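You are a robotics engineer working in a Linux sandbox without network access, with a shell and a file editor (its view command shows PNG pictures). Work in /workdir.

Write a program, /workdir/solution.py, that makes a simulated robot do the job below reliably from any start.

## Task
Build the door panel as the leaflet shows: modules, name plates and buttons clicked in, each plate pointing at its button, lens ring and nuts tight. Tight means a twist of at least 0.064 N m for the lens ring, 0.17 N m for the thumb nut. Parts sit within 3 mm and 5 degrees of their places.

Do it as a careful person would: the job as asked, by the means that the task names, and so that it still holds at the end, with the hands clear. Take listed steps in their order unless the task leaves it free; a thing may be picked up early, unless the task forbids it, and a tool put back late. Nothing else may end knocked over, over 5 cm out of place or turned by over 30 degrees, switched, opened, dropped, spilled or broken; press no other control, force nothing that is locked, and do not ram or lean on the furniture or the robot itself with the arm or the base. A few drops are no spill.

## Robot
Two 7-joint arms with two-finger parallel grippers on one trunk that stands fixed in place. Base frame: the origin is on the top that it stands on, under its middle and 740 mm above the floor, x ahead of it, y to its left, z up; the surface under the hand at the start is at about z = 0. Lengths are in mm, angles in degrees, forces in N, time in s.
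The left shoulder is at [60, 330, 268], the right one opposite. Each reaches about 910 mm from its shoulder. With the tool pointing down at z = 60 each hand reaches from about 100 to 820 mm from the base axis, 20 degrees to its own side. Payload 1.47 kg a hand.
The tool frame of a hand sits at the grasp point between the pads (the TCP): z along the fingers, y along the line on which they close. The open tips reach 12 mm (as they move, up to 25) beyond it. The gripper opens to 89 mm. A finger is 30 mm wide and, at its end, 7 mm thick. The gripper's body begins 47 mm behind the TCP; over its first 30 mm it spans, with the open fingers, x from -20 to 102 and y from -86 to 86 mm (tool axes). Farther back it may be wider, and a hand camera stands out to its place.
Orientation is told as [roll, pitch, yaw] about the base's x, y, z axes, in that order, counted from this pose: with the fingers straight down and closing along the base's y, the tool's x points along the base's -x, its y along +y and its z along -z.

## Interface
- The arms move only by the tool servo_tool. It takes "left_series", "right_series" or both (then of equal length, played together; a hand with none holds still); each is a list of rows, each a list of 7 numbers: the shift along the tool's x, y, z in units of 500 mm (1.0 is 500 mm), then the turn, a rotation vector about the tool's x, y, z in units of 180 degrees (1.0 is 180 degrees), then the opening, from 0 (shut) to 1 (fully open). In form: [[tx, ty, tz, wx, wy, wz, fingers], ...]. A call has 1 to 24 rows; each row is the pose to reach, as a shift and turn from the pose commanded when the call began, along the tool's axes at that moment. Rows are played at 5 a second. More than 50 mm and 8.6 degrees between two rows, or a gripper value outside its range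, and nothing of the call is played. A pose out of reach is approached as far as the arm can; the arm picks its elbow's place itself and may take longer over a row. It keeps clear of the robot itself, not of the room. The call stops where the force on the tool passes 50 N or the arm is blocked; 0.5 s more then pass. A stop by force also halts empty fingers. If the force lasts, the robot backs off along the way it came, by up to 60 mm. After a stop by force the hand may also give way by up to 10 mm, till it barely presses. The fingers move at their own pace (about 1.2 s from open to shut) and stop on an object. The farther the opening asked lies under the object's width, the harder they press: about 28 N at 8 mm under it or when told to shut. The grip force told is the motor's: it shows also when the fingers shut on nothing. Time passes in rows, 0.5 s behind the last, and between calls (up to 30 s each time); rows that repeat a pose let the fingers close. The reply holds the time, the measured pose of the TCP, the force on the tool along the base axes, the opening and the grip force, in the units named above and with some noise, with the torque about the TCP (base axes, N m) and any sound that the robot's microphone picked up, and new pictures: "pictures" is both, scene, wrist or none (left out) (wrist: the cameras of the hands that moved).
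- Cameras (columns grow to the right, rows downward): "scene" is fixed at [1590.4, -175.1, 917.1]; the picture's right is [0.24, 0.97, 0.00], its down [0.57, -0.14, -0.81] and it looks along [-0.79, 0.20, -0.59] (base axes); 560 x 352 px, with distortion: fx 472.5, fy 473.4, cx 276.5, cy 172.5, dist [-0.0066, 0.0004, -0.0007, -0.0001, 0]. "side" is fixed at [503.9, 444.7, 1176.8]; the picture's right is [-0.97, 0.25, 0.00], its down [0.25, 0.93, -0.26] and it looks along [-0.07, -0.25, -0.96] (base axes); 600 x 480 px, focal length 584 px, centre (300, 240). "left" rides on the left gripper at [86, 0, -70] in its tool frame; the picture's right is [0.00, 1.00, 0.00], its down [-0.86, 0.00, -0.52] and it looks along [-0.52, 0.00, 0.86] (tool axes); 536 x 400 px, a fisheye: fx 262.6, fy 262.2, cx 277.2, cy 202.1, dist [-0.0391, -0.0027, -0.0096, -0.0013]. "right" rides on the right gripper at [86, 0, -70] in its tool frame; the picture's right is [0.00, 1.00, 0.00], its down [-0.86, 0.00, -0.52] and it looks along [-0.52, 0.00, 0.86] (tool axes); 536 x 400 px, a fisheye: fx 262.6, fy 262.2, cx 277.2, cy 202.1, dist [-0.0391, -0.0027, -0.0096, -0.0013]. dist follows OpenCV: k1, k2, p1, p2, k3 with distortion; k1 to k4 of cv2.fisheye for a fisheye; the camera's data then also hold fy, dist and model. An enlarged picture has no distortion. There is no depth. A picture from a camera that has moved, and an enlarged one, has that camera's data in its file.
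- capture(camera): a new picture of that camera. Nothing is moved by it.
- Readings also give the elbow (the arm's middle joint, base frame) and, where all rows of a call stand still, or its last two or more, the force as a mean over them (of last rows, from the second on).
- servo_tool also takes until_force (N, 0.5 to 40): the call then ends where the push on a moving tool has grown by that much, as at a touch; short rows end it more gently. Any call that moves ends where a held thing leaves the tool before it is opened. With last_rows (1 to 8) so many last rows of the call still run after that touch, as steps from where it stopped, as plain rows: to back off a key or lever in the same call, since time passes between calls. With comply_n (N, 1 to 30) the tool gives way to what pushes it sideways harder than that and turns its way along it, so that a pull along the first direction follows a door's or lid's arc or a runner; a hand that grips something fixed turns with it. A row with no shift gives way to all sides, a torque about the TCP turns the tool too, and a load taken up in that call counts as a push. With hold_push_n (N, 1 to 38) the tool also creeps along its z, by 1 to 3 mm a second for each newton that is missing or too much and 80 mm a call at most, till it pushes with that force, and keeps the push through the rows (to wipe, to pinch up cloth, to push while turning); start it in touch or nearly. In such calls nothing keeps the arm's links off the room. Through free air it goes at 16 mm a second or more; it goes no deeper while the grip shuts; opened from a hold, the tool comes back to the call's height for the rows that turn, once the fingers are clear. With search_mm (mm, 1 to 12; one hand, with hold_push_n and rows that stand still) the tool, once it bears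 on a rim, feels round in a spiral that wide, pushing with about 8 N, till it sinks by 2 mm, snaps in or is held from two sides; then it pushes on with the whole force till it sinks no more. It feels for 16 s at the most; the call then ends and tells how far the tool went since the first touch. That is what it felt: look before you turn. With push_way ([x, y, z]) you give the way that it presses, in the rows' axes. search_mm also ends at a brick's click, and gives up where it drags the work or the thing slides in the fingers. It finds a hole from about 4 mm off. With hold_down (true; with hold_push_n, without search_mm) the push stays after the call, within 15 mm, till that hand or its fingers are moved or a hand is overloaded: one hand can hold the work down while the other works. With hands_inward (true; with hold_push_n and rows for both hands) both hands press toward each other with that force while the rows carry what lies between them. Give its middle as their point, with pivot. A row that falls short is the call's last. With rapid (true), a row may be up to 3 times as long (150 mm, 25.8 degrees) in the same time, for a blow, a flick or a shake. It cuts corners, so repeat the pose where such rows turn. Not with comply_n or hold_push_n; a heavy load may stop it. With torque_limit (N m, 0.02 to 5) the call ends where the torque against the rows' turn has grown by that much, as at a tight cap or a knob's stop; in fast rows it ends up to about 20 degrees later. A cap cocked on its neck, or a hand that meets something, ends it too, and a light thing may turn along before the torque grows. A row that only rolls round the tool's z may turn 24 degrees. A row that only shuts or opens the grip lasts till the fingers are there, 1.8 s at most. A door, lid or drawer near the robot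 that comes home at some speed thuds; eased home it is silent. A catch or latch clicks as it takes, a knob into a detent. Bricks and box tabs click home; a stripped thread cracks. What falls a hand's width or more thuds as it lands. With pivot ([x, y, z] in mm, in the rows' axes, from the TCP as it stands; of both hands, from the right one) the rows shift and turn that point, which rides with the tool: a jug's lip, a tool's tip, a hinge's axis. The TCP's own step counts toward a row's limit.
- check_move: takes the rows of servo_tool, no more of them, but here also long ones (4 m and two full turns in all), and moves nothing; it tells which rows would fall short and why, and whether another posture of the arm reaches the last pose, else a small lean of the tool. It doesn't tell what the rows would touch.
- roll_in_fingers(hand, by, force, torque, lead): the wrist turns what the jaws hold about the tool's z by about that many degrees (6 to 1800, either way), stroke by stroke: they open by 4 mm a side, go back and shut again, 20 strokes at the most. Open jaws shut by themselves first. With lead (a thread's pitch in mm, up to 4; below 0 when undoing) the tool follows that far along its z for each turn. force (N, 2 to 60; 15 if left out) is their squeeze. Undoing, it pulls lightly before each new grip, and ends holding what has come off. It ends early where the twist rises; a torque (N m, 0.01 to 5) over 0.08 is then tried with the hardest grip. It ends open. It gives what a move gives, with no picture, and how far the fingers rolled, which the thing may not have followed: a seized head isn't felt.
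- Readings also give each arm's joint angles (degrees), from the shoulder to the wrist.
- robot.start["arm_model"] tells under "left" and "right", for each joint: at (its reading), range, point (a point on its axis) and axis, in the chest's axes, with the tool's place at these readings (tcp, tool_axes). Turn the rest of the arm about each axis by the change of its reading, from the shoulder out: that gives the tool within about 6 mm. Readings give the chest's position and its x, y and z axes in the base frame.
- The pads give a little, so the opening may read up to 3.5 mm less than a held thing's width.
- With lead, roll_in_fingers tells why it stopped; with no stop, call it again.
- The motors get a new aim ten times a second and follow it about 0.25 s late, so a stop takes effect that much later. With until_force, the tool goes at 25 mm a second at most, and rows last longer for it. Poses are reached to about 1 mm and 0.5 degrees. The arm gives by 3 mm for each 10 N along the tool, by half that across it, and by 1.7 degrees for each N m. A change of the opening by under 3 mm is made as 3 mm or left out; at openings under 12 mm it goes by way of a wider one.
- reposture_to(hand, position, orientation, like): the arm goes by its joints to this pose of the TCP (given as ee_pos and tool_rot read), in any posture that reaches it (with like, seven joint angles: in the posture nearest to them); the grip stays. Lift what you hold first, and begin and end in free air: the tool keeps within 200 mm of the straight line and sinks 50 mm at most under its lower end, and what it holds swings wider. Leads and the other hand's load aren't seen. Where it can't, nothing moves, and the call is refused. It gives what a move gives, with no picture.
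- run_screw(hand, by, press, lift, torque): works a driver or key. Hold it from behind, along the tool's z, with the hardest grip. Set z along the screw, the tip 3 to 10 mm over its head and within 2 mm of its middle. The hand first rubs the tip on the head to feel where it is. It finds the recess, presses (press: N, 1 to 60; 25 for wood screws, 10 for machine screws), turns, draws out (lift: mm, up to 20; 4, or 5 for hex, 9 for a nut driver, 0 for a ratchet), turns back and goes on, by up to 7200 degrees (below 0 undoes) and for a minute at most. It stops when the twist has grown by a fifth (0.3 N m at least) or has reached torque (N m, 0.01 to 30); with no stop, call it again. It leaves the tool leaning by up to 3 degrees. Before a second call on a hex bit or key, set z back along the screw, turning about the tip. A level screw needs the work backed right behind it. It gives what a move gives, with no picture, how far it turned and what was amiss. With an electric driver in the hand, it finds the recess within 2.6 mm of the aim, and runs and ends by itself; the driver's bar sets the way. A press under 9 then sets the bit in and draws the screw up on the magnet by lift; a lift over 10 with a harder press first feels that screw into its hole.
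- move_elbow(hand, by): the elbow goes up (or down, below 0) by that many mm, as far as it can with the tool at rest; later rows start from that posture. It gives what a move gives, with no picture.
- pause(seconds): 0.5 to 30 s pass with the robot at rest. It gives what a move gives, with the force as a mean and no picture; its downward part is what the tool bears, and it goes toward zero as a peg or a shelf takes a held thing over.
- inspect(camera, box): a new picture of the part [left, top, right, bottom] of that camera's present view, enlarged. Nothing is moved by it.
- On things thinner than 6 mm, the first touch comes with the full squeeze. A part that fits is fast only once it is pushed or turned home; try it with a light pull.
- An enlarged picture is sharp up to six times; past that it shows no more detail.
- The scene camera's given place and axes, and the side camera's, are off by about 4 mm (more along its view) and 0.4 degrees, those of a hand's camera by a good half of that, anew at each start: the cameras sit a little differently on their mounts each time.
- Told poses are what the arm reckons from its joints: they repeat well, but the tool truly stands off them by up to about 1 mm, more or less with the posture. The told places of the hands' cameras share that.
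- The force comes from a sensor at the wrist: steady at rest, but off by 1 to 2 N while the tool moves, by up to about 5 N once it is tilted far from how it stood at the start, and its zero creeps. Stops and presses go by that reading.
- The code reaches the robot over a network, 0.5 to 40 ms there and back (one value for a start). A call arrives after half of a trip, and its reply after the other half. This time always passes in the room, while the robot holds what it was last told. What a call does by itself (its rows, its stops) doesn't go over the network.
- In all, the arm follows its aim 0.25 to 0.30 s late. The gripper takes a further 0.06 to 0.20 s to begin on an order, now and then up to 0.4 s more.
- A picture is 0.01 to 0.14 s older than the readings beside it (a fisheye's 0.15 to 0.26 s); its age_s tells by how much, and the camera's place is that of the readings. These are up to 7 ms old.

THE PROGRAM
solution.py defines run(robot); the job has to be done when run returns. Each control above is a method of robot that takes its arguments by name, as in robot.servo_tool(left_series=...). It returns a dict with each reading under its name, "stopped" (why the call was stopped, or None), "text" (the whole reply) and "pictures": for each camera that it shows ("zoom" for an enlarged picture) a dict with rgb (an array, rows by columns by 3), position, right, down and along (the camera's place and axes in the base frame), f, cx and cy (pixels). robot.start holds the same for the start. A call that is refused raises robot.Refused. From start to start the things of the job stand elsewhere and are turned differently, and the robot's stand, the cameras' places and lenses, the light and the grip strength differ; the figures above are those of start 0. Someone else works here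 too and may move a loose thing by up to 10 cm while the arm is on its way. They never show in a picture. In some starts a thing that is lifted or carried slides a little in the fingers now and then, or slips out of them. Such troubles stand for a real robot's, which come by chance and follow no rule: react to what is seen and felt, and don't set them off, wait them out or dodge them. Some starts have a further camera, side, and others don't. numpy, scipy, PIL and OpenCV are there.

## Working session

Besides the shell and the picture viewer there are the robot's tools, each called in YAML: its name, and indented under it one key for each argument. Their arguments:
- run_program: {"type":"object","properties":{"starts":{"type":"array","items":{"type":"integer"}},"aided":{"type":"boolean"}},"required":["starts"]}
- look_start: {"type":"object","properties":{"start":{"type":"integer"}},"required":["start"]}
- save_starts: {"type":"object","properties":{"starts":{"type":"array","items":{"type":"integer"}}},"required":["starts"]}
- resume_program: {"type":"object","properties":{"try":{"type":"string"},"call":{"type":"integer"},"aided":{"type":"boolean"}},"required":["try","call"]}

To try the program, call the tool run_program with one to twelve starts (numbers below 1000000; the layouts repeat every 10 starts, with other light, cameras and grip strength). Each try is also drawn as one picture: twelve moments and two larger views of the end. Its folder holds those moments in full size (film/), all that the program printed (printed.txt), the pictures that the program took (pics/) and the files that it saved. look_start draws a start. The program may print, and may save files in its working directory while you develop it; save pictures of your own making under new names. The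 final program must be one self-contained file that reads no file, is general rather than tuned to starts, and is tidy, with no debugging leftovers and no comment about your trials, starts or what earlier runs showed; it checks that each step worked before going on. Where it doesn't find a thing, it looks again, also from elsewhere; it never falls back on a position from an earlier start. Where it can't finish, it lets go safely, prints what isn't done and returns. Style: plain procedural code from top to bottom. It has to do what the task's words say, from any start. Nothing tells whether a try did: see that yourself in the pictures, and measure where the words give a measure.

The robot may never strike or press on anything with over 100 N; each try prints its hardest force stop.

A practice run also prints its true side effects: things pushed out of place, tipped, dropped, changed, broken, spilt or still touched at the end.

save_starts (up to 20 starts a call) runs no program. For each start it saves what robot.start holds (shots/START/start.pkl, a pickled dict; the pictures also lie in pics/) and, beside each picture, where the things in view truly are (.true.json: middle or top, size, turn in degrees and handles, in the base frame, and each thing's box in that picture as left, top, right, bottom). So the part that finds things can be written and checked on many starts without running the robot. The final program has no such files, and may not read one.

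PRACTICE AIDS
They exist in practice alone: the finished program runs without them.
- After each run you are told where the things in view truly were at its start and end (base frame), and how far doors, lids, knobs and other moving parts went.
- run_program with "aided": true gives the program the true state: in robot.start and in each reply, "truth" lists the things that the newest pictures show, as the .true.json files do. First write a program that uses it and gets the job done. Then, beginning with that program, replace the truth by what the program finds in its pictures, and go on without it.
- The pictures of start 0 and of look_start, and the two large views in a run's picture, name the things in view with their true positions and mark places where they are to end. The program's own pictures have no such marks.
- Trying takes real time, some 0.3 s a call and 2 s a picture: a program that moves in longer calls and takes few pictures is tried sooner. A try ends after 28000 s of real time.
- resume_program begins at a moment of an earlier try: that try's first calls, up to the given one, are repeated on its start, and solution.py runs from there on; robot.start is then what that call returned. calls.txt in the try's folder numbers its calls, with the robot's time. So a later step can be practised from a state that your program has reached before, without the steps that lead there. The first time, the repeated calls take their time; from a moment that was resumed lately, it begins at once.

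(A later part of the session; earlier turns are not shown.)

```bash
cd /workdir; cat src/i_plan.py; cat src/j_hand.py
```

```text
# ---------------------------------------------------------------- planning how to hold a part
# A pinch is a box in the part's frame, the axis across which the fingers close on it, the depth
# to which the pads should cover it, and a cost. A hold is the tool's pose in the part's frame.

PINCHES = {kind: [((-half, half, -27, 27, 0, 29.4), axis, 9, 0) for axis in (1, 0)]
           for kind, half in (("camera", 25.9), ("speaker", 22), ("reader", 18))} | dict(
    plate=[((-9, 9, -15, 8, 0, 15), 0, 6, 0), ((-2, 2, -15, 15, 0, 15), 1, 8, 3), ((-9, 9, -15, 8, 0, 15), 2, 8, 1)],
    block=[((-16, 16, -28, 28, 0, 20), 0, 7, 0), ((-25, 16, -42, 42, 0, 20), 1, 7, 4)],
    rail=[((-70, 70, 4, 7, 11, 30), 1, 12, 0), ((-60, 60, -3, 7, 0, 30.1), 2, 9, 2),
          *(((x - 42, x + 42, -7, 7, 0, 10.2), 2, 8, 0) for x in (-85, 0, 85))],
    ring=[((-1, 1, -14.5, 14.5, 0, 11), 1, 8, 0)], button=[((-1, 1, -8, 8, 0.5, 15), 1, 7, 0)],
    nut=[((-1, 1, -11.5, 11.5, 4.8, 14.9), 1, 9, 0)])
STEEPEST = 62


def opening_for(width, extra):
    return int(np.clip(round(width + extra), 7 + extra, FULL_GAP))


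def pinch_groups(pinch, middle, sides=(1, -1)):
    """The holds of a pinch, in groups that differ only in where the pads lie: width, holds, and a cost for each."""
    (limits, axis, depth, extra), groups = pinch, []
    for side, angle in product(sides, range(0, 360, 15)):
        low, high = np.reshape(limits, (3, 2)).T
        width, across, lines = high[axis] - low[axis], side * np.eye(3)[axis], np.linspace(low, high, 41)[1::2].T
        lines[axis] = (low + high)[axis] / 2
        face = np.stack(np.meshgrid(*(np.unique(line) for line in lines)), -1).reshape(-1, 3)
        ahead = apply(pose(turn=angle * across), -UP if axis < 2 else vec(0, 1, 0))
        frame = pose_of_axes(np.cross(across, ahead), across, ahead, face.mean(0))
        x, _, z = apply(inverse(frame), face).T
        asides = np.linspace(-1, 1, 9) * np.clip(np.abs(x).max(), 12, 48)
        aside, tip = np.array(list(product(asides, z.min() + vec(3.5, 4.5, 5.5, 7, 8.5, 10, 12, 15, 19, 24)))).T
        covered = (np.abs(x - aside[:, None]) < 13.5) & (z < tip[:, None]) & (z > tip[:, None] - 30)
        spans = np.delete(high - low, axis)
        cover = covered.mean(1) * spans.prod() / (depth * min(spans[0], 27))
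        pressed = covered @ face / np.maximum(covered.sum(1), 1)[:, None]
        cost = extra + 5 * np.maximum(1 - cover, 0) ** 1.5 + np.abs(aside) / 12 + length(pressed - middle) / 25
        holds, firm = frame @ pose(np.c_[aside, 0 * tip, tip - tip_reach(width)]), cover > 0.35
        groups.append(dict(width=round(width), holds=holds[firm], cost=cost[firm], frame=frame,
                           coaxial=((aside == 0) & (angle == 0))[firm]))
    return [group for group in groups if len(group["cost"])]


@lru_cache(maxsize=None)
def hold_groups(kind):
    sides = (1, -1) if PERIOD[kind] else (1,)
    return [group for pinch in PINCHES[kind] for group in pinch_groups(pinch, SHAPES[kind]["middle"], sides)]


def rough_groups(thing):
    """Holds across a part's outline as it lies, for where its faces can't be got at. They may turn it."""
    groups = []
    for frame in inverse(thing["pose"]) @ panel()["pose"] @ spin(np.arange(0, 180, 15)):
        corners = apply(inverse(frame), thing["form"]["corners"])
        low, high = corners.min(0), corners.max(0)
        if np.all((high - low)[:2] < (100, thing["form"]["size"].min() + 20)):
            pinch = (np.c_[low, high], 1, min(11, high[2] - low[2]), (high[1] - low[1]) / 10)
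            groups += [dict(group, holds=frame @ group["holds"], frame=frame @ group["frame"])
                       for group in pinch_groups(pinch, (low + high) / 2) if group["frame"][2, 2] < -0.9]
    return groups


def alike(kind, T):
    """The poses in which a part looks the same as in this one; a round part has its y level in the first."""
    return T @ spin(np.arange(0, 360, PERIOD[kind]) if PERIOD[kind] else np.arange(0, 360, 18) + heading(T[2]))


def backed(T, distance):
    return T @ pose((0, 0, -distance))


def hover(T):
    """Where the tool waits before it goes in to this pose, or after it has come out."""
    return lifted(backed(T, 30), 50)


def turn_costs(hand, groups, poses):
    """For each group of holds and each pose of the part, what the tool's lean and the arm's posture cost."""
    tools = poses @ np.array([group["holds"][np.argmin(group["cost"])] for group in groups])[:, None]
    lean = angle_between(tools[..., :3, 2], -UP)
    cost, fair = np.full(lean.shape, np.inf), lean < STEEPEST
    strains = [best_posture(hand, T)[1] for T in (tools[fair], hover(tools[fair]))]
    cost[fair] = (lean[fair] / 30) ** 2 + np.maximum(*strains)
    return cost


def room_costs(thing, group, T, extra, margin=0):
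    """For each hold of a group, what it costs to be close to other things while the part is in this pose."""
    narrow, wide = group["width"], opening_for(group["width"], extra)
    form, room = hand_shape(narrow, wide), np.full(len(group["holds"]), 4.0)
    free = clearance(hand_shape(min(narrow + 4, wide), wide), group["holds"], [dict(thing, pose=pose())], 4) > 0.9
    for tools in (backed(T @ group["holds"], distance) for distance in (0, 15, 30)):
        room[free] = np.minimum(room[free], clearance(form, tools[free], resting(thing), 4))
        free &= room > 0.6 + min(margin, 3)
    return np.where(free, 0.25 * (4 - room) ** 1.5, np.inf)


def reluctance(thing, hand, tools):
    """What it costs to use a hand that has been tried on this part, and more so if it is turned the same way."""
    return sum(0.7 + 3 * (length(turn_of(tools @ inverse(T))) < 25) for tried, T in thing["tried"] if tried == hand)


def plan_move(thing, goals, extras, worst, coaxial=False, hands=HANDS, rough=False):
    """The cheapest way for one hand to take a part and bring it to one of the goals, or None.

    extras are further costs of the goals. With coaxial, the tool's z must lie on the part's axis.
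    """
    groups = [group for group in hold_groups(thing["kind"]) if group["coaxial"].any() or not coaxial]
    starts, choices, best = alike(thing["kind"], thing["pose"]), [], None
    if rough:
        groups, starts = rough_groups(thing), thing["pose"][None]
    for hand in hands if groups else ():
        frames = starts @ np.array([group["frame"] for group in groups])[:, None]
        taking = turn_costs(hand, groups, starts) + reluctance(thing, hand, frames)
        useful = np.flatnonzero(taking.min(1) < worst)
        if len(useful):
            setting = turn_costs(hand, [groups[k] for k in useful], goals) + extras
            total = taking[useful, :, None] + setting[:, None] + [[[groups[k]["cost"].min()]] for k in useful]
            choices += [(total[k, i, j], hand, useful[k], i, j) for k, i, j in np.argwhere(total < worst)]
    at_start = lru_cache(maxsize=None)(lambda k, i: room_costs(thing, groups[k], starts[i], 10, thing["margin"]))
    at_goal = lru_cache(maxsize=None)(lambda k, j: room_costs(thing, groups[k], goals[j], 6))
    for least, hand, k, i, j in sorted(choices):
        effort, group = at_start.cache_info().misses + at_goal.cache_info().misses, groups[k]
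        if least > (best["cost"] - 0.7 if best else worst) or effort > 500:
            break
        cost = least - group["cost"].min() + np.where(group["coaxial"] | (not coaxial), group["cost"], np.inf)
        cost = cost + at_start(k, i)
        cost = cost + at_goal(k, j) if cost.min() < worst else cost
        if cost.min() < (best["cost"] if best else worst):
            best = dict(cost=cost.min(), thing=thing, hand=hand, width=group["width"], start=starts[i], goal=goals[j],
                        hold=group["holds"][np.argmin(cost)], rough=rough)
    return best


def cheapest(plans):
    return min(filter(None, plans), key=lambda plan: plan["cost"], default=None)


def rest_of(thing):
    """How far, in degrees, the way that a part lies is from upright."""
    tilts = angle_between(np.array(RESTS[thing["kind"]], float), UP)
    return tilts[np.argmin(np.abs(tilts - angle_between(thing["pose"][:3, 2], UP)))]


def righting_costs(form, poses):
    """What it will cost to take a part from each pose, with the tool leaning toward the part's own top."""
    tops = poses[:, :3, 2]
    tools = pose(apply(poses, form["middle"]), 45 * np.cross(UP, tops)) @ spin(heading(tops))
    strains = [best_posture(hand, tools @ spin(turn) @ DOWN)[1] for hand, turn in product(HANDS, (0, 180))]
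    return np.minimum(np.min(strains, 0), 8)


def spare_poses(thing, tilt):
    """Poses to put a part down in at a few free and handy spots, at most this far from upright, and their costs."""
    form, reach = thing["form"], min(length(thing["form"]["size"][:2]) / 2, 50)
    spots = np.array(list(product(range(-320, 321, 40), range(-215, 0, 25), [0])), float)
    spots = spots[np.abs(mat_rim(spots)) > reach + 4]
    spots = panel()["pose"] @ pose(spots - MAT_TOP * (mat_rim(spots) > 0)[:, None] * UP)
    costs = length(spots[:, :3, 3] - 0.6 * centre(panel()) - 0.4 * centre(thing)) / 200
    costs -= clearance(shape([cylinder(0, 0, reach, 1, 30, 15)]), spots, screens(thing), 50) / 15
    costs += sum(9 * (length((spots - T)[:, :2, 3]) < 70) for hand, T in thing["tried"] if not hand)  # found occupied
    spare = 9 * (tilt < rest_of(thing))  # turning a part over needs room below it
    ways = np.array([lying(form, up, yaw, spare) for up, yaw in product(RESTS[thing["kind"]], range(0, 360, 20))
                     if angle_between(vec(*up), UP) < tilt + 1])
    poses, extras = [], []
    while len(poses) < 3 and costs.min() < np.inf:
        k = np.argmin(costs)
        rims = mat_rim(apply(inverse(panel()["pose"]) @ spots[k] @ ways, form["corners"]))
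        free = (clearance(form, spots[k] @ ways, screens(thing)) > 10) & ((rims.max(1) < 0) | (rims.min(1) > 3))
        if free.any():
            poses.append(spots[k] @ ways[free])
            extras.append(costs[k] / 2 + angle_between(ways[free, :3, 2], UP) / 15)
        costs[length(spots[:, :3, 3] - spots[k, :3, 3]) < (110 if free.any() else 1)] = np.inf
    if not poses:
        raise Trouble(f"there is no room to put the {thing['name']} down")
    poses, extras = np.concatenate(poses), np.concatenate(extras)
    extras += righting_costs(form, poses) * (np.abs(poses[:, 2, 2]) < 0.7)
    same = np.abs(inverse(thing["pose"]) @ poses - pose()).dot((60, 60, 60, 1)).max(1) < 80
    return poses, extras - extras.min() + 4 * same


def plan_set_down(thing):
    """A move that leaves a part more upright, or else at a handier spot; or None."""
    rest = rest_of(thing)
    for tilt, rough in sorted({(max(rest - 40, 0), False), (rest, False), (rest, True)}):
        plan = plan_move(thing, *spare_poses(thing, tilt), 18 + tilt / 15, rough=rough)
        if plan:
            return plan
    return None


def neighbours(thing, within=15):
    """The loose parts that lie close to a part."""
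    return [other for other in resting(thing, panel()) if other["kind"] in RESTS and not other["done"]
            and clearance(thing["form"], thing["pose"][None], [other])[0] < within]


def plan_drag(thing):
    """The hand and the tool poses between which its shut fingers, set on a part, drag it into the open; or None.

    A rail that lies like a roof rolls onto its side if the finger tips, set on flat, give it a short pull.
    """
    fingers, form, corners = hand_shape(0, 0), thing["form"], corners_of(thing)
    top = top_of(corners)[corners[:, 2] > corners[:, 2].max() - 2].mean(0) - UP
    way, lean, turn = np.array(list(product(range(0, 360, 30), (0, 12, 24, 36), range(0, 360, 30))), float).T
    starts, flat = spin(way) @ pose(turn=np.outer(lean, (0, 1, 0))) @ spin(turn) @ DOWN, lean == 0
    tips, shifts = apply(starts, fingers["corners"]), np.where(flat, 12, 60)[:, None] * spin(way)[:, :3, 0]
    lowest = tips[..., 2:] < tips[..., 2:].min(1, keepdims=True) + 1
    starts = pose(top - np.sum(tips * lowest, 1) / lowest.sum(1)) @ starts
    ends, dragged = pose(shifts) @ starts, pose(shifts) @ thing["pose"]
    stops = backed(starts, 30), starts, (starts + ends) / 2, ends
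    room = np.min([clearance(fingers, T, resting(thing), 12) for T in stops], 0)
    rolls = (thing["kind"] == "rail" and rest_of(thing) > 100) & (shifts @ thing["pose"][:3, 2] < -9)
    cost = (lean / 20 + (turn % 180 > 0) + length(dragged[:, :3, 3] - centre(panel())) / 40 - room / 3
            - clearance(form, dragged, screens(thing), 70) / 8 - 14 * rolls * (1 + flat))
    free = np.flatnonzero((room > 2) & (clearance(form, lifted(dragged, 2), resting(thing)) > 0) & (rolls | ~flat))
    plans = [(cost[k] + best_posture(hand, np.array([starts[k], ends[k]]))[1].max(), hand, k)
             for k in sorted(free, key=cost.__getitem__)[:40] for hand in HANDS]
    least, hand, k = min(plans, default=(np.inf, None, None))
    return (hand, starts[k], ends[k]) if least < np.inf else None


# ---------------------------------------------------------------- taking and putting

def either_way(kind, T):
    """The pose and, for a part that has a direction, that pose turned round."""
    return T @ spin([0, 180] if PERIOD[kind] == 360 else [0])


def loose_parts(name):
    return [thing for thing in THINGS if thing["name"] == name and not thing["done"]]


def find_again(name, near, tried=()):
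    """Looks for one more part of this name: around a point, then all over the table, then on the panel."""
    spot, views, known = apply(inverse(panel()["pose"]), near)[:2], [], len(THINGS)
    stops = sorted(SURVEY, key=lambda s: length(s[1] - near[:2]))
    for some, reach in ((stops[:3], 130 + SHAPES[name.split()[-1]]["size"].max() / 2), (stops[3:], 1500)):
        views += overviews(sorted(some))
        if not find_parts([name], views, np.maximum(spot - reach, TABLE[0]), np.minimum(spot + reach, TABLE[1])):
            break
    else:
        find_tumbled(name, views)
    for thing in THINGS[known:]:
        thing.update(found_again=True, tried=list(tried))
    return len(THINGS) > known


def find_lost():
    """Looks for the parts that are not where they were."""
    lost = [thing for thing in THINGS if thing.get("lost")]
    THINGS[:] = [thing for thing in THINGS if not thing.get("lost")]
    for thing in lost:
        find_again(thing["name"], centre(thing), thing["tried"])


def confirm(hand, thing):
    """Fits a resting part anew from where the hand waits, and makes sure that it is still there."""
    kind, form, others = thing["kind"], thing["form"], screens(thing)
    views = [photo(hand, corners_of(thing), 15)]
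    if seen(views[0], apply(thing["pose"], form["points"]), others).mean() < 0.4:
        return
    plumb = np.arange(3) == np.argmax(np.abs(thing["pose"][2, :3]))
    slack = np.r_[np.where(plumb, 0.3, 3), np.where(plumb, 8, 0.5)]
    over = thing["pose"] @ pose(form["middle"]) @ DOWN @ pose(-form["middle"])
    ways = either_way(kind, thing["pose"]) if PERIOD[kind] else (thing["pose"], over)
    starts = [T for way in ways for T in aside(way)]
    fits = np.array([fit(form, T, views, slack, (2, 1.5, 1, 0.7, 0.5, 0.5), others) for T in starts])
    turned = length(turn_of(inverse(thing["pose"]) @ fits)) > 90
    faint = (kind == "nut") & (fits[:, 2, 2] < -0.7)  # a nut on its dome shows few of its edges
    scores = [edge_score(form, T, views, others) for T in fits] - 0.04 * turned + 0.08 * faint
    note("confirm", thing, max(scores), inverse(thing["pose"]) @ fits[np.argmax(scores)])
    if max(scores) < (0.15 if thing.get("found_again") else 0.3):
        thing["lost"] = True
        raise Trouble(f"the {thing['name']} is not where it was")
    name, thing["pose"] = thing["name"], fits[np.argmax(scores)]
    thing["name"] = name_of(kind, thing["pose"], views)
    if thing["name"] != name:
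        raise Trouble(f"what seemed to be the {name} is the {thing['name']}")
    if turned[np.argmax(scores)]:
        raise Trouble(f"the {name} lies the other way round")


def grip(hand, thing, hold, width, spare=10, run_up=30):
    """Goes in from where the hand waits, and closes the fingers on a thing."""
    aim = thing["pose"] @ hold
    if not set_elbow(hand, [backed(aim, run_up), aim]):
        raise Trouble(f"the {hand} arm has no room to take the {thing['name']}")
    glide(hand, backed(aim, run_up))
    if not touch(hand, aim, 5, 4):
        settle(hand, aim, 0.9)
    if length(tool(hand)[:3, 3] - aim[:3, 3]) > 2.5:
        thing["margin"] += 1.5
        raise Trouble(f"the fingers met something on the way to the {thing['name']}")
    set_fingers(hand, max(width - spare, 0))
    note("grip", thing, gap(hand) - width, inverse(aim) @ tool(hand))
    if not max(width - 0.4 * spare, 1) < gap(hand) < width + 0.4 * spare - 2:
        set_fingers(hand, opening_for(width, spare))
        thing["lost"] = True
        raise Trouble(f"the fingers did not close on the {thing['name']}")
    off = (inverse(aim) @ tool(hand))[:3, 3] * (1, 0, 1)
    thing.update(hand=hand, width=min(width, round(gap(hand) + 0.5)), hold=hold @ pose(off), found_again=False)


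def take(plan):
    """Grips a part as planned."""
    hand, thing = plan["hand"], plan["thing"]
    say(plan)
    thing["pose"] = plan["start"]
    thing["tried"].append((hand, plan["start"] @ plan["hold"]))
    go(hand, hover(thing["pose"] @ plan["hold"]), opening_for(plan["width"], 10))
    confirm(hand, thing)
    grip(hand, thing, plan["hold"], plan["width"], 55 if plan["rough"] else 10)


def drag_free(thing):
    """Drags a part that no hand can take to where one can."""
    plan = plan_drag(thing)
    if not plan:
        raise Trouble(f"no hand can take the {thing['name']}")
    hand, start, end = plan
    go(hand, hover(start), 0)
    if not set_elbow(hand, [start, end]):
        raise Trouble(f"the {hand} arm has no room to drag the {thing['name']}")
    thing["lost"] = True
    glide(hand, backed(start, 30))
    glide(hand, lifted(start, 5), 10)
    if touch(hand, lifted(start, -4), 3, 1):
        note("touch", thing, 0, inverse(start) @ tool(hand))
        play(hand, np.linspace(0, end - start, 21) + tool(hand), hold_push_n=6, push_way=downward(hand))
        note("touch", thing, 0, tool(hand) @ inverse(start))
    glide(hand, lifted(tool(hand), 5), 10)
    glide(hand, hover(tool(hand)), 15)
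    find_lost()


def measure(hand, thing):
    """Fits a held part anew, since it may have shifted between the fingers."""
    form, views = thing["form"], [photo(hand, corners_of(thing), 8)]
    pinched = np.arange(3) == np.argmax(np.abs(thing["hold"][:3, 1]))
    plumb = np.arange(3) == np.argmax(np.abs(thing["pose"][2, :3]))
    slack = np.r_[np.where(pinched | plumb, 0.35, 1), np.where(pinched, 3, 0.5)]
    fits = [fit(form, thing["pose"], views, slack, (1.5, 1, 0.7, 0.5, 0.5))]
    scores = [edge_score(form, fits[0], views)]
    if scores[0] < 0.35 or length(apply(fits[0], form["middle"]) - centre(thing)) > 1.2:
        slack = np.r_[np.where(pinched, 0.3, np.where(plumb, 5, 0.7)), np.where(pinched, 10, 1)]
        fits += [fit(form, T, views, slack, (3, 2, 1.5, 1, 0.7, 0.5, 0.5)) for T in lifted(thing["pose"], (0, -3, -6))]
        scores += [edge_score(form, T, views) - 0.01 for T in fits[1:]]
    note("in hand", thing, max(scores), inverse(tool(hand)) @ fits[np.argmax(scores)] @ thing["hold"])
    if max(scores) > 0.15:
        thing.update(pose=fits[np.argmax(scores)], hold=inverse(fits[np.argmax(scores)]) @ tool(hand))


def let_go(hand, spare=6):
    """Opens the fingers and draws the hand back."""
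    thing = held(hand)
    thing["hand"] = None
    set_fingers(hand, opening_for(thing["width"], spare))
    glide(hand, backed(tool(hand), 30), 15)


def put_down(hand, goal):
    """Lowers the held part onto the mat or table and leaves it there."""
    thing = held(hand)
    go(hand, lifted(goal, 60) @ thing["hold"])
    measure(hand, thing)
    glide(hand, lifted(goal, 45) @ thing["hold"])
    if touch(hand, lifted(goal, 7) @ thing["hold"], 4, 3) and (thing["pose"] - goal)[2, 3] > 9:
        thing["tried"].append((None, goal))
        raise Trouble(f"something lies where the {thing['name']} was to be put")
    ground = min(clearance(thing["form"], goal[None], [top])[0] for top in things_of("table", "mat"))
    touch(hand, lifted(goal, -ground - 3) @ thing["hold"], 4, 1.5)
    let_go(hand)
    thing["pose"] = lifted(goal, -ground)
    glide(hand, lifted(tool(hand), 50))


def free_hand(hand):
    """After a mishap: lifts the hand clear, and puts down what it still holds."""
    thing = held(hand)
    if thing:
        glide(hand, lifted(tool(hand), max(110 - corners_of(thing)[:, 2].min(), 0)))
        goals, extras = spare_poses(thing, rest_of(thing))
        group = dict(width=thing["width"], holds=thing["hold"][None], cost=[0])
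        costs = turn_costs(hand, [group], goals)[0] + extras
        costs += [min(room_costs(thing, group, T, 6)[0], 50) if cost < np.inf else 0 for T, cost in zip(goals, costs)]
        put_down(hand, goals[np.argmin(costs)])
    elif tool(hand)[2, 3] < 110:
        glide(hand, hover(tool(hand)), 15)


def hand_over(rail):
    """Stands up a rail that lies on its side, if a hand can lift it: the other takes it over by its flange."""
    meetings = pose((400, 0, 220)) @ spin([[180], [0]]) @ pose(turn=(-45, 0, 0)) @ spin([0, 180])
    plan = cheapest(plan_move(rail, goals, 0, 18, hands=[hand]) for hand, goals in zip(HANDS, meetings))
    if not plan:
        return False
    giver, taker = plan["hand"], OTHER[plan["hand"]]
    take(plan)
    glide(giver, lifted(tool(giver), 70))
    go(giver, plan["goal"] @ rail["hold"])
    measure(giver, rail)
    x, turn = np.array(list(product(range(-70, 71, 5), (0, 180)))).T
    holds = pose(np.outer(x, (1, 0, 0)) + (0, 5.5, 17 + tip_reach(3))) @ spin(turn) @ DOWN
    giving = dict(form=hand_shape(plan["width"], plan["width"] + 10), pose=tool(giver))
    room = clearance(hand_shape(3, 17), rail["pose"] @ holds, [giving], 15)
    hold = holds[np.argmin(best_posture(taker, rail["pose"] @ holds)[1] + np.abs(x) / 25 - room)]
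    go(taker, backed(rail["pose"] @ hold, 60), 17)
    grip(taker, rail, hold, 3)
    set_fingers(giver, plan["width"] + 10)
    glide(giver, backed(tool(giver), 100), 15)
    free_hand(taker)
    return True
```

```bash
cd /workdir; cat src/k_build.py
```

```text
# ---------------------------------------------------------------- building
# Seats are poses in the panel's frame. For each kind: how far above its seat a part first meets
# the panel, and how far above it the part stays when it is in but not yet pressed or screwed home.

ENTRY = dict.fromkeys(BAYS, 18) | dict(ring=6, plate=6, button=6, rail=8, block=30, nut=10)
PROUD = dict.fromkeys(BAYS, 3.5) | dict(ring=2, plate=1.2, button=1, rail=0, block=4, nut=6)
CLICKING = (*BAYS, "plate", "button")
THREADS = dict(ring=(0.75, 0.11), nut=(1.0, 0.27))  # pitch and tightening torque in N m
STEPS = ([(kind, pose([(x, 0, 12)])) for kind, x in BAYS.items()] + [("ring", pose([(BAYS["camera"], 0, 42)]))]
         + [(colour + " plate", pose([(x, PLATE_Y, PANEL_TOP)])) for colour, x in ROWS.items()]
         + [("button", pose([(x, BUTTON_Y, PANEL_TOP)])) for x in ROWS.values()]
         + 2 * [("rail", spin([0, 180]) @ pose((0, RAIL_Y, PANEL_TOP)))]
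         + 2 * [("block", spin([0, 180]) @ pose((STUD_X, 0, PANEL_TOP)))]
         + 2 * [("nut", spin([0, 180]) @ pose((STUD_X, 0, PANEL_TOP + 20)))])


def limit_of(kind):
    """The height above its seat below which a part is in, and not on a rim."""
    return 13 if kind in BAYS else min(PROUD[kind] + 4, (PROUD[kind] + ENTRY[kind]) / 2)


def seat_view(hand, seat):
    return photo(hand, [apply(panel()["pose"] @ seat, (0, 0, 10))], 90)


def panel_seen(views, cover):
    """The panel's pose as these views show it, with the parts that are in; a further part covers some of it."""
    form = shape([moved((thing["form"]["edges"], thing["form"]["solids"]), thing.get("seat", pose()))
                  for thing in THINGS if thing["done"] or thing is panel()])
    T = fit(form, panel()["pose"], views, (1.5, 1.5, 0.7, 0.1, 0.1, 0.2), (3, 2, 1.5, 1, 0.7, 0.5), [cover])
    note("panel", panel(), edge_score(form, T, views, [cover]), inverse(cover["pose"]) @ T @ inverse(panel()["pose"]) @ cover["pose"])
    return T if edge_score(form, T, views, [cover]) > 0.2 else panel()["pose"]


def fetch(name, seats):
    """Picks up a part of this name in a way that lets it be set in; returns the hand and the seat."""
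    kind = name.split()[-1]
    seats = np.concatenate([alike(kind, seat) for seat in seats])
    goals = lifted(panel()["pose"] @ seats, min(PROUD[kind], 4))
    for worst in (7, 11, 14, 14):
        if not loose_parts(name) and not find_again(name, centre(panel())):
            raise Trouble(f"the {name} is not in sight")
        loose, plans = loose_parts(name), []
        for thing in loose:
            if not any(plan["cost"] < 3 for plan in plans):
                plans += filter(None, [plan_move(thing, goals, 0, worst, kind in THREADS)])
        if not plans and kind == "rail" and any(hand_over(thing) for thing in loose if rest_of(thing) > 45):
            continue
        plan = cheapest(plans) or next(filter(None, map(plan_set_down, loose + neighbours(loose[0]))), None)
        if not plan:
            drag_free(loose[0])
            continue
        take(plan)
        glide(plan["hand"], lifted(tool(plan["hand"]), 70))
        if plans:
            return plan["hand"], seats[np.argmin(np.abs(goals - plan["goal"]).max((1, 2)))]
        put_down(plan["hand"], plan["goal"])
        plan["thing"]["lost"] = plan["rough"] or plan["start"][2, :3] @ plan["goal"][2, :3] < 0.7  # it may have toppled
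        find_lost()
    raise Trouble(f"no hand can take the {name}")


def set_in(hand, seat):
    """Lowers the held part into its seat."""
    thing = held(hand)
    kind, above = thing["kind"], lifted(seat, ENTRY[thing["kind"]] + 22)
    go(hand, lifted(panel()["pose"] @ above, 20) @ thing["hold"])
    if not set_elbow(hand, [panel()["pose"] @ T @ thing["hold"] for T in (above, seat)]):
        raise Trouble(f"the {hand} arm has no room to set the {thing['name']} in")
    for _ in range(3):
        glide(hand, panel()["pose"] @ above @ thing["hold"])
        measure(hand, thing)
        aim = panel_seen([seat_view(hand, seat)], thing) @ seat
        glide(hand, lifted(aim, ENTRY[kind] + 4) @ thing["hold"])
        settle(hand, lifted(aim, ENTRY[kind] + 4) @ thing["hold"], 0.8 if kind in BAYS else 0.4)
        touch(hand, lifted(aim, min(PROUD[kind], 4) - 3.5) @ thing["hold"], 12 if kind in BAYS else 5, 1.5)
        note("touch", thing, 0, inverse(aim) @ thing["pose"])
        if (thing["pose"] - aim)[2, 3] > limit_of(kind) - 1.2:
            play(hand, [tool(hand)] * 2, hold_push_n=8, push_way=downward(hand), search_mm=3)
            note("search", thing, 0, inverse(aim) @ thing["pose"])
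        if (thing["pose"] - aim)[2, 3] < limit_of(kind) and length((thing["pose"] - aim)[:2, 3]) < 4.5:
            return thing
        glide(hand, lifted(tool(hand), 20), 10)
    raise Trouble(f"the {thing['name']} does not go in")


def sits(thing, seat, views, highest):
    """Whether the views show a part in its seat, at most this much too high."""
    T = panel_seen(views, thing)
    others = [other for other in resting(thing) if other["done"]] + [dict(panel(), pose=T)]
    fits = [fit(thing["form"], lifted(way, height), views, (0.5, 0.5, 2, 2, 2, 2), (1.5, 1, 0.7, 0.5, 0.5), others)
            for way in either_way(thing["kind"], T @ seat) for height in np.arange(0, ENTRY[thing["kind"]] + 1, 2.5)]
    turned = length(turn_of(inverse(T @ seat) @ np.array(fits))) > 90
    scores = [edge_score(thing["form"], found, views, others) for found in fits] - 0.07 * turned / len(views)
    off, score = inverse(T @ seat) @ fits[np.argmax(scores)], max(scores)
    note("seated", thing, score, off)
    good = score > 0.15 and length(off[:2, 3]) < 2.5 and off[2, 3] < highest and length(turn_of(off)) < 4.5
    thing.update(pose=panel()["pose"] @ seat @ off, lost=not good and score < 0.35)
    return good


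def check_seat(hand, thing, seat, highest):
    """Makes sure by a picture that a part which the hand has left sits in its seat."""
    glide(hand, lifted(tool(hand), max(corners_of(thing)[:, 2].max() + 72 - tool(hand)[2, 3], 0)))
    if not sits(thing, seat, [seat_view(hand, seat)], highest):
        raise Trouble(f"the {thing['name']} does not seem to be in its seat")


def left_in_seat(name, seats):
    """A part that an earlier attempt has left in one of the seats, as seen from two sides, and that seat."""
    for thing, seat in product(loose_parts(name), seats):
        T, views = panel()["pose"] @ seat, []
        if length((thing["pose"] - T)[:2, 3]) < 10:
            thing["pose"] = lifted(T, PROUD[thing["kind"]])
            study([top_of(corners_of(thing))], views)
            unfixed = thing["kind"] in THREADS or thing["kind"] in CLICKING and not STATE["clicks"]
            if views and sits(thing, seat, views, limit_of(thing["kind"]) + 1 if unfixed else 2.5):
                return thing, seat
    return None


def press(thing, seat):
    """Presses a part home with the finger tips, until it clicks."""
    opening, top = (24, 29.4) if thing["kind"] == "camera" else (0, thing["form"]["corners"][:, 2].max())
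    tools = panel()["pose"] @ seat @ spin(np.arange(0, 360, 30)) @ pose((0, 0, top + tip_reach(opening))) @ DOWN
    costs = [best_posture(hand, tools)[1] + np.abs(polar(hand, tools)[:, 5] - polar(hand, tool(hand))[5]) / 90
             + length((tool(hand) - tools[0])[:3, 3]) / 100 + reluctance(thing, hand, tools) for hand in HANDS]
    which, k = np.unravel_index(np.argmin(costs), np.shape(costs))
    hand, home = HANDS[which], tools[k]
    thing["tried"].append((hand, home))
    go(hand, lifted(home, 50), opening)
    check_seat(hand, thing, seat, limit_of(thing["kind"]) + 1)
    set_elbow(hand, [home])
    glide(hand, lifted(home, 3 + (inverse(panel()["pose"] @ seat) @ thing["pose"])[2, 3]))
    free, slant = force_on(hand), apply(spin(bearing_of(hand, home[:3, 3])), (-0.45, 0, -1))
    for _ in range(24):
        push, left = force_on(hand) - free, (tool(hand) - home)[2, 3]
        jolt = push[2] * left > 125 + 15 * len(thing["tried"])  # the part would shoot home too hard
        if push[2] > (12 if STATE["clicks"] else 48) or left < -5 or jolt:
            break
        step = slant * (3 if push[2] < 38 else 1.5) + push * (0.25, 0.25, 0)  # the arm gives upward and outward
        if play(hand, [pose(step) @ tool(hand)] * 2)["stopped"]:
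            break
        note("press", thing, STATE["clicks"], inverse(home) @ tool(hand))
    glide(hand, lifted(tool(hand), 50), 15)
    if not STATE["clicks"]:
        raise Trouble(f"the {thing['name']} did not click in")


def screw(thing, seat):
    """Turns a ring or nut until it is tight."""
    if not thing["hand"]:
        plan = plan_move(thing, thing["pose"][None], 0, 14, True)
        if not plan:
            raise Trouble(f"no hand can turn the {thing['name']}")
        take(plan)
    (lead, torque), hand = THREADS[thing["kind"]], thing["hand"]
    thing["hand"], stops = None, 0
    for _ in range(8):
        reply = order("roll_in_fingers", hand=hand, by=1800, force=60 if stops else 15, torque=torque, lead=lead)
        note("roll", thing, 0, inverse(thing["pose"]) @ tool(hand) @ inverse(thing["hold"]))
        slip = re.search(r"too hard.*?about ([\d.]+) N m", reply["text"])
        stops += "rose to the torque" in reply["text"] or bool(slip and float(slip[1]) > 0.8 * torque)
        if stops == 2 or gap(hand) < thing["width"] / 2:
            break
    OPENING[hand] = gap(hand)
    glide(hand, backed(tool(hand), 30), 15)
    if stops < 2:
        raise Trouble(f"the {thing['name']} does not get tight")
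    check_seat(hand, thing, seat, 2.5)


def bring(name, seats):
    """Fetches a part and sets it in; returns it and its seat. A part that is to be turned stays in the hand."""
    find_lost()
    hand, seat = fetch(name, seats)
    STATE["clicks"] = 0
    thing = set_in(hand, seat)
    thing["tried"] = []
    if thing["kind"] not in THREADS:
        let_go(hand)
        if STATE["clicks"] or thing["kind"] not in CLICKING:
            check_seat(hand, thing, seat, 2.5)
    return thing, seat


def install(name, seats):
    """Brings a part into its seat and makes it fast."""
    thing, seat = left_in_seat(name, seats) or bring(name, seats)
    if thing["kind"] in THREADS:
        screw(thing, seat)
    elif thing["kind"] in CLICKING and not STATE["clicks"]:
        press(thing, seat)
    thing.update(done=True, seat=seat, pose=panel()["pose"] @ seat)
    for other in neighbours(thing, -2):
        other["lost"] = True


def steps_left():
    """The leaflet's steps that are not yet done, each with the seats that are still free."""
    done, steps = [thing for thing in THINGS if thing["done"]], []
    for name, seats in STEPS:
        free = [seat for seat in seats if all(length((thing["seat"] - seat)[:3, 3]) > 1 for thing in done)]
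        if len(free) > sum(name == other for other, _ in steps) * (len(seats) - 1):
            steps.append((name, free))
    return steps


def build():
    """Works through the leaflet's steps in their order; a step that fails is tried again."""
    failures = 0
    while steps_left():
        name, seats = steps_left()[0]
        try:
            for hand in HANDS if failures else ():
                free_hand(hand)
            install(name, seats)
            failures = 0
        except MISHAPS as trouble:
            print(f"{name}: {trouble}")
            failures += 1
            if failures == 8:
                raise


def look_around():
    """Finds the leaflet, the panel and the parts."""
    views = []
    for _ in range(3):
        views += overviews(SURVEY)
        T = None if things_of("leaflet") else find_leaflet(views)
        if T is not None:
            add_thing("leaflet", "leaflet", T)
        T = find_panel(views)
        if T is not None:
            break
    else:
        raise Trouble("the panel is not in sight")
    add_thing("panel", "panel", T)
    add_thing("mat", "mat", T)
    views = clear_panel(views)
    T = pose_of_axes(*(calibrate("right", views) + calibrate("left", views))[:3].T / 2)
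    for thing in things_of("panel", "mat"):
        thing["pose"] = T
    for name in find_parts([name for name, _ in STEPS], views, *TABLE):
        find_again(name, centre(panel()))


def run(robot):
    begin(robot)
    try:
        for hand in HANDS:
            glide(hand, lifted(tool(hand), 400 - tool(hand)[2, 3]))
        for hand in HANDS:
            reposture(hand, ARM[hand]["home"], ARM[hand]["parked"][0])
        look_around()
        build()
        put_leaflet_back()
    except MISHAPS as trouble:
        print(f"Giving up: {trouble}. Parts not in place:", ", ".join(name for name, _ in steps_left()) or "none")
    for hand in HANDS:
        with suppress(*MISHAPS):
            free_hand(hand)
            park(hand)
```

```bash
cd /workdir; cat src/a_base.py src/f_move.py
```

```text
"""Builds the door panel: modules, lens ring, name plates, buttons, rails, end blocks, thumb nuts.

The hand cameras find every part by fitting its edges in several pictures. Each part is then
taken by the hand that reaches it, measured again between the fingers, set in, pressed or screwed
home, and checked. Lengths are in mm, angles in degrees, poses are 4 x 4 matrices.
"""
import re
from contextlib import suppress
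from functools import lru_cache
from itertools import combinations, product

import cv2
import numpy as np
from scipy import ndimage
from scipy.spatial.transform import Rotation


class Trouble(Exception):
    """A step did not go as planned."""


MISHAPS = Trouble, ValueError  # the latter comes from a fit or a plan that has nothing to work on


# ---------------------------------------------------------------- geometry
# Most of these take a stack of poses or points as well as a single one.

def vec(*values):
    return np.array(values, float)


def length(v):
    return np.linalg.norm(v, axis=-1)


def unit(v):
    return v / np.maximum(length(v), 1e-9)[..., None]


def wrap(angle):
    return (angle + 180) % 360 - 180


def heading(v):
    return np.degrees(np.arctan2(v[..., 1], v[..., 0]))


def angle_between(a, b):
    return np.degrees(np.arccos(np.clip(np.sum(unit(a) * unit(b), -1), -1, 1)))


def pose(shift=(0, 0, 0), turn=(0, 0, 0)):
    """The pose with this origin and this rotation vector."""
    shift, turn = np.broadcast_arrays(np.asarray(shift, float), np.asarray(turn, float))
    T = np.zeros((*shift.shape[:-1], 4, 4))
    T[..., :3, :3] = Rotation.from_rotvec(np.radians(turn).reshape(-1, 3)).as_matrix().reshape(*shift.shape, 3)
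    T[..., :3, 3], T[..., 3, 3] = shift, 1
    return T


def pose_of_axes(x, y, z, origin):
    T = np.eye(4)
    T[:3] = np.array([x, y, z, origin], float).T
    T[:3, :3] = Rotation.from_matrix(T[:3, :3]).as_matrix()
    return T


def spin(angle):
    return pose(turn=np.multiply.outer(angle, UP))


def lifted(T, height):
    return pose(np.multiply.outer(height, UP)) @ T


def inverse(T):
    return np.linalg.inv(T)


def apply(T, points):
    points = np.asarray(points, float)
    origin = T[..., :3, 3] if points.ndim == 1 else T[..., None, :3, 3]
    return points @ np.swapaxes(T[..., :3, :3], -1, -2) + origin


def turn_of(T):
    return np.degrees(Rotation.from_matrix(T[..., :3, :3].reshape(-1, 3, 3)).as_rotvec()).reshape(*T.shape[:-2], 3)


def turn_onto(a, b):
    """The shortest rotation vector that brings direction a onto b."""
    return unit(np.cross(a, b + vec(0, 1e-7, 0))) * angle_between(a, b)[..., None]


def turned_about(T, point, turn):
    return pose(point, turn) @ pose(-np.asarray(point)) @ T


UP = vec(0, 0, 1)
DOWN = pose(turn=(0, 180, 0))


# ---------------------------------------------------------------- moving and taking pictures

STATE = {}
OPENING = {}
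LENS = {}
FULL_GAP, PARTS_TOP = 88.8, 45.0


def order(control, **arguments):
    try:
        reply = getattr(STATE["robot"], control)(**arguments)
    except STATE["robot"].Refused as refusal:
        raise Trouble(f"{control} was refused: {refusal}")
    STATE.update(reply, clicks=STATE["clicks"] + ("snap" in reply["text"]))
    return reply


def tool(hand):
    turn = Rotation.from_euler("xyz", STATE[hand + "_tool_rot"], degrees=True).as_rotvec()
    return pose(STATE[hand + "_ee_pos"], np.degrees(turn)) @ DOWN


def downward(hand):
    """The way straight down in the tool's axes."""
    return (-tool(hand)[2, :3]).tolist()


def gap(hand):
    return STATE[hand + "_finger_gap"]


def force_on(hand):
    return vec(*STATE[hand + "_wrist_force"])


def joints_of(hand):
    return np.array([STATE[hand + "_joint angles"]])


def series(hand, poses):
    steps = inverse(tool(hand)) @ np.array(poses)
    turns, fingers = turn_of(steps), np.full(len(steps), np.clip(OPENING[hand] / FULL_GAP, 0, 1))
    for before, turn in zip(turns, turns[1:]):
        if length(turn - before) > 180:
            turn -= 360 * unit(turn)
    return {hand + "_series": np.c_[steps[:, :3, 3] / 500, turns / 180, fingers].tolist()}


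def play(hand, poses, **options):
    """Plays tool poses as rows of one call, and keeps track of what the hand holds."""
    reply = order("servo_tool", **series(hand, poses), **options)
    thing = held(hand)
    if thing:
        thing["pose"] = tool(hand) @ inverse(thing["hold"])
        if gap(hand) < thing["width"] - min(5, thing["width"] / 2):
            thing.update(hand=None, lost=True)
            raise Trouble(f"the {thing['name']} slipped out of the fingers")
    return reply


def set_fingers(hand, opening):
    OPENING[hand] = opening
    return play(hand, [tool(hand)])


def follow(hand, poses):
    """Goes through poses in free air."""
    poses = list(poses)
    for _ in range(len(poses) // 22 + 4):
        stop = play(hand, poses[:22])["stopped"]
        if stop and "left the tool" not in stop:
            raise Trouble(f"the {hand} hand was {stop}")
        left = inverse(tool(hand)) @ poses[:22]
        poses = poses[np.argmin(length(left[:, :3, 3]) + 5 * length(turn_of(left))) if stop else 22:]
        if not poses:
            return
    raise Trouble(f"the {hand} hand keeps stopping")


def line(A, B, step, angle=7):
    """Poses on the straight way from A to B."""
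    shift, turn = B[:3, 3] - A[:3, 3], turn_of(B @ inverse(A))
    count = int(max(length(shift) / step, length(turn) / angle)) + 1
    return [pose(shift * k / count) @ turned_about(A, A[:3, 3], turn * k / count) for k in range(1, count + 1)]


def glide(hand, T, step=30):
    follow(hand, line(tool(hand), T, step) + [T])


def settle(hand, T, tolerance):
    """Takes up what is left between the tool and its aim."""
    for _ in range(3):
        if length(tool(hand)[:3, 3] - T[:3, 3]) < tolerance and length(turn_of(T @ inverse(tool(hand)))) < tolerance:
            break
        glide(hand, T)


def touch(hand, T, force, step=5):
    """Goes straight toward T, and tells whether the tool met something on the way."""
    for _ in range(3):
        stop = play(hand, line(tool(hand), T, step)[:24], until_force=force)["stopped"]
        if not stop or "left the tool" not in stop:
            break
    return bool(stop)


def reposture(hand, T, joints):
    """Takes the arm by its joints to this tool pose, in this posture."""
    angles = Rotation.from_matrix((T @ DOWN)[:3, :3]).as_euler("xyz", degrees=True)
    order("reposture_to", hand=hand, position=T[:3, 3].tolist(), orientation=angles.tolist(), like=joints.tolist())


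def swing(hand, stops, fine):
    """Tool poses through polar stops, in steps that servo_tool takes, each cut into so many parts."""
    poses = []
    for a, b in zip(stops, stops[1:]):
        probe = from_polar(hand, np.linspace(a, b, 9))
        shifts, turns = length(np.diff(probe[:, :3, 3], axis=0)), length(turn_of(probe[1:] @ inverse(probe[:-1])))
        count = int(8 * max(shifts.max() / 44, turns.max() / 7.5)) + 1
        poses += list(from_polar(hand, np.linspace(a, b, count * fine + 1)[1:]))
    return np.array(poses)


def hand_room(hand, poses):
    """The room around the hand and what it holds in each pose; parts may lie anywhere on the table."""
    thing, narrow = held(hand), round(min(gap(hand), OPENING[hand]))
    bodies = [(thing["form"], poses @ inverse(thing["hold"]))] if thing else []
    bodies.append((hand_shape(narrow, round(max(gap(hand), OPENING[hand]))), poses))
    return np.min([np.minimum(clearance(form, T, resting()), apply(T, form["corners"])[..., 2].min(1) - PARTS_TOP)
                   for form, T in bodies], 0)


def ways(hand, target):
    """The rows of ways to the target on which the hand touches nothing, the lowest first."""
    a, b = polar(hand, tool(hand)), polar(hand, target)
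    a[5] += 360 * round((-MIRROR[hand] * joints_of(hand)[0, 6] - a[5]) / 360)
    margin = min(12, *hand_room(hand, np.array([tool(hand), target]))) - 1.5
    for rise, pull in [(None, 0), *product((0, 30, 70, 130, 210, 300), (0, 0.8))]:
        ups = [] if rise is None else [p + (0, 0, max(a[2], b[2]) + rise - p[2], 0, 0, 0) for p in (a, b)]
        for up, p in zip(ups, (a, b)):
            up[1] += np.clip(np.clip(p[1], 330, 560) - p[1], *(pull * (up[2] - p[2]) * vec(-1, 1)))
        if hand_room(hand, swing(hand, [a, *ups, b], 3)).min() >= margin:
            yield swing(hand, [a, *ups, b], 4 if held(hand) and held(hand)["kind"] == "leaflet" else 1)


def posture_costs(hand, starts, miss, poses):
    """What it costs to bring the arm into each of these postures and to follow the poses from there."""
    now, here = joints_of(hand), tool(hand)
    steps = [(joints, miss) for joints in np.linspace(now, starts, 9)]
    for T in poses:
        steps.append(solve(hand, np.tile(T, (len(starts), 1, 1)), steps[-1][0], np.ones(7), 4))
    ease = arm_ease(hand, *map(np.concatenate, zip(*steps))).reshape(len(steps), -1)
    costs = strain(steps[-1][0], ease[9:].min(0)) + np.abs(starts - now).max(1) / 200
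    costs[ease.min(0) < min(0, ease[0, 0]) - 2] = np.inf
    for k in np.flatnonzero(costs < costs[0]):
        swept = forward(hand, np.linspace(now[0], starts[k], 9))[2]
        if hand_room(hand, swept @ inverse(swept[0]) @ here).min() < min(5, hand_room(hand, here[None])[0] - 3):
            costs[k] = np.inf
    return costs


def set_elbow(hand, poses):
    """Swings the elbow, if need be, so that the arm can follow these poses; tells whether it can."""
    elbows = list(ELBOWS)
    for reluctance in (0.8, 20, 20, np.inf):
        options = [(joints_of(hand), [0])] + [posture(hand, tool(hand)[None], elbow) for elbow in elbows]
        starts, miss = map(np.concatenate, zip(*options))
        costs = posture_costs(hand, starts, miss, poses) + np.r_[0, [reluctance] * len(elbows)]
        best = np.argmin(costs)
        if best == 0:
            return costs[0] < np.inf
        del elbows[best - 1]
        with suppress(Trouble):
            reposture(hand, tool(hand), starts[best])
    return False


def in_reach(hand, poses):
    some = np.unique(np.linspace(0, len(poses) - 1, 24).round().astype(int))
    return "every row is in reach" in order("check_move", **series(hand, poses[some]))["text"]


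def travel(hand, target, opening=None, alone=True):
    """Goes to the target, clear of everything; tells whether there was a way."""
    if alone and not held(OTHER[hand]):
        park(OTHER[hand])
    before = OPENING[hand]
    OPENING[hand] = before if opening is None else opening
    for poses in ways(hand, target):
        if set_elbow(hand, poses) and in_reach(hand, poses):
            follow(hand, [*poses, target, target])
            return True
    OPENING[hand] = before
    return False


def go(hand, target, opening=None, alone=True):
    """Goes to the target, if need be by way of a pose in which the arm can change its posture freely."""
    if travel(hand, target, opening, alone):
        return
    here, there = polar(hand, tool(hand)), polar(hand, target)
    for way in ((there[0], 440, 220), (here[0], 440, 220), (20 * MIRROR[hand], 500, 320)):
        if travel(hand, from_polar(hand, (*way, 0, 0, there[5])), None, alone):
            if travel(hand, target, opening, alone):
                return
    raise Trouble(f"the {hand} hand finds no free way")


def park(hand):
    """Takes an arm out of the other's way."""
    home, parked = ARM[hand]["home"], ARM[hand]["parked"]
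    if length(tool(hand)[:3, 3] - home[:3, 3]) > 30:
        go(hand, home, alone=False)
    if np.abs(joints_of(hand) - parked).max() > 20:
        with suppress(Trouble):
            reposture(hand, home, parked[0])


def photo(hand, points, border=0):
    """An enlarged picture of these points from the hand's camera."""
    lens, local = LENS[hand], apply(inverse(tool(hand) @ MOUNT[hand]), points)
    off = np.radians(angle_between(local, UP))
    bent = off * np.polyval([*lens["dist"][::-1], 1], off ** 2)
    size = np.array(lens["rgb"].shape[1::-1]) - 1
    pixels = np.clip((lens["cx"], lens["cy"]) + lens["f"] * bent[:, None] * unit(local[:, :2]), 0, size)
    half = int(np.clip(np.ptp(pixels, axis=0).max() / 2 + lens["f"] * border / length(local).mean(), 40, 150))
    u, v = np.clip((pixels.min(0) + pixels.max(0)) / 2, half, size - half).astype(int).tolist()
    picture = order("inspect", camera=hand, box=[u - half, v - half, u + half, v + half])["pictures"]["zoom"]
    return make_view(picture, hand, tool(hand), gap(hand))


def begin(robot):
    STATE.update(robot.start, robot=robot, clicks=0, rounds=0)
    THINGS.clear()
    add_thing("table", "table", pose())
    add_thing("trunk", "trunk", pose())
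    for hand in HANDS:
        learn_arm(hand, robot.start)
        add_thing(hand + " arm", "column", pose(ARM[hand]["shoulder"] * (1, 1, 0)))
        LENS[hand], OPENING[hand] = robot.start["pictures"][hand], FULL_GAP
        camera = pose_of_axes(*(LENS[hand][key] for key in ("right", "down", "along", "position")))
        MOUNT[hand] = inverse(tool(hand)) @ camera
```

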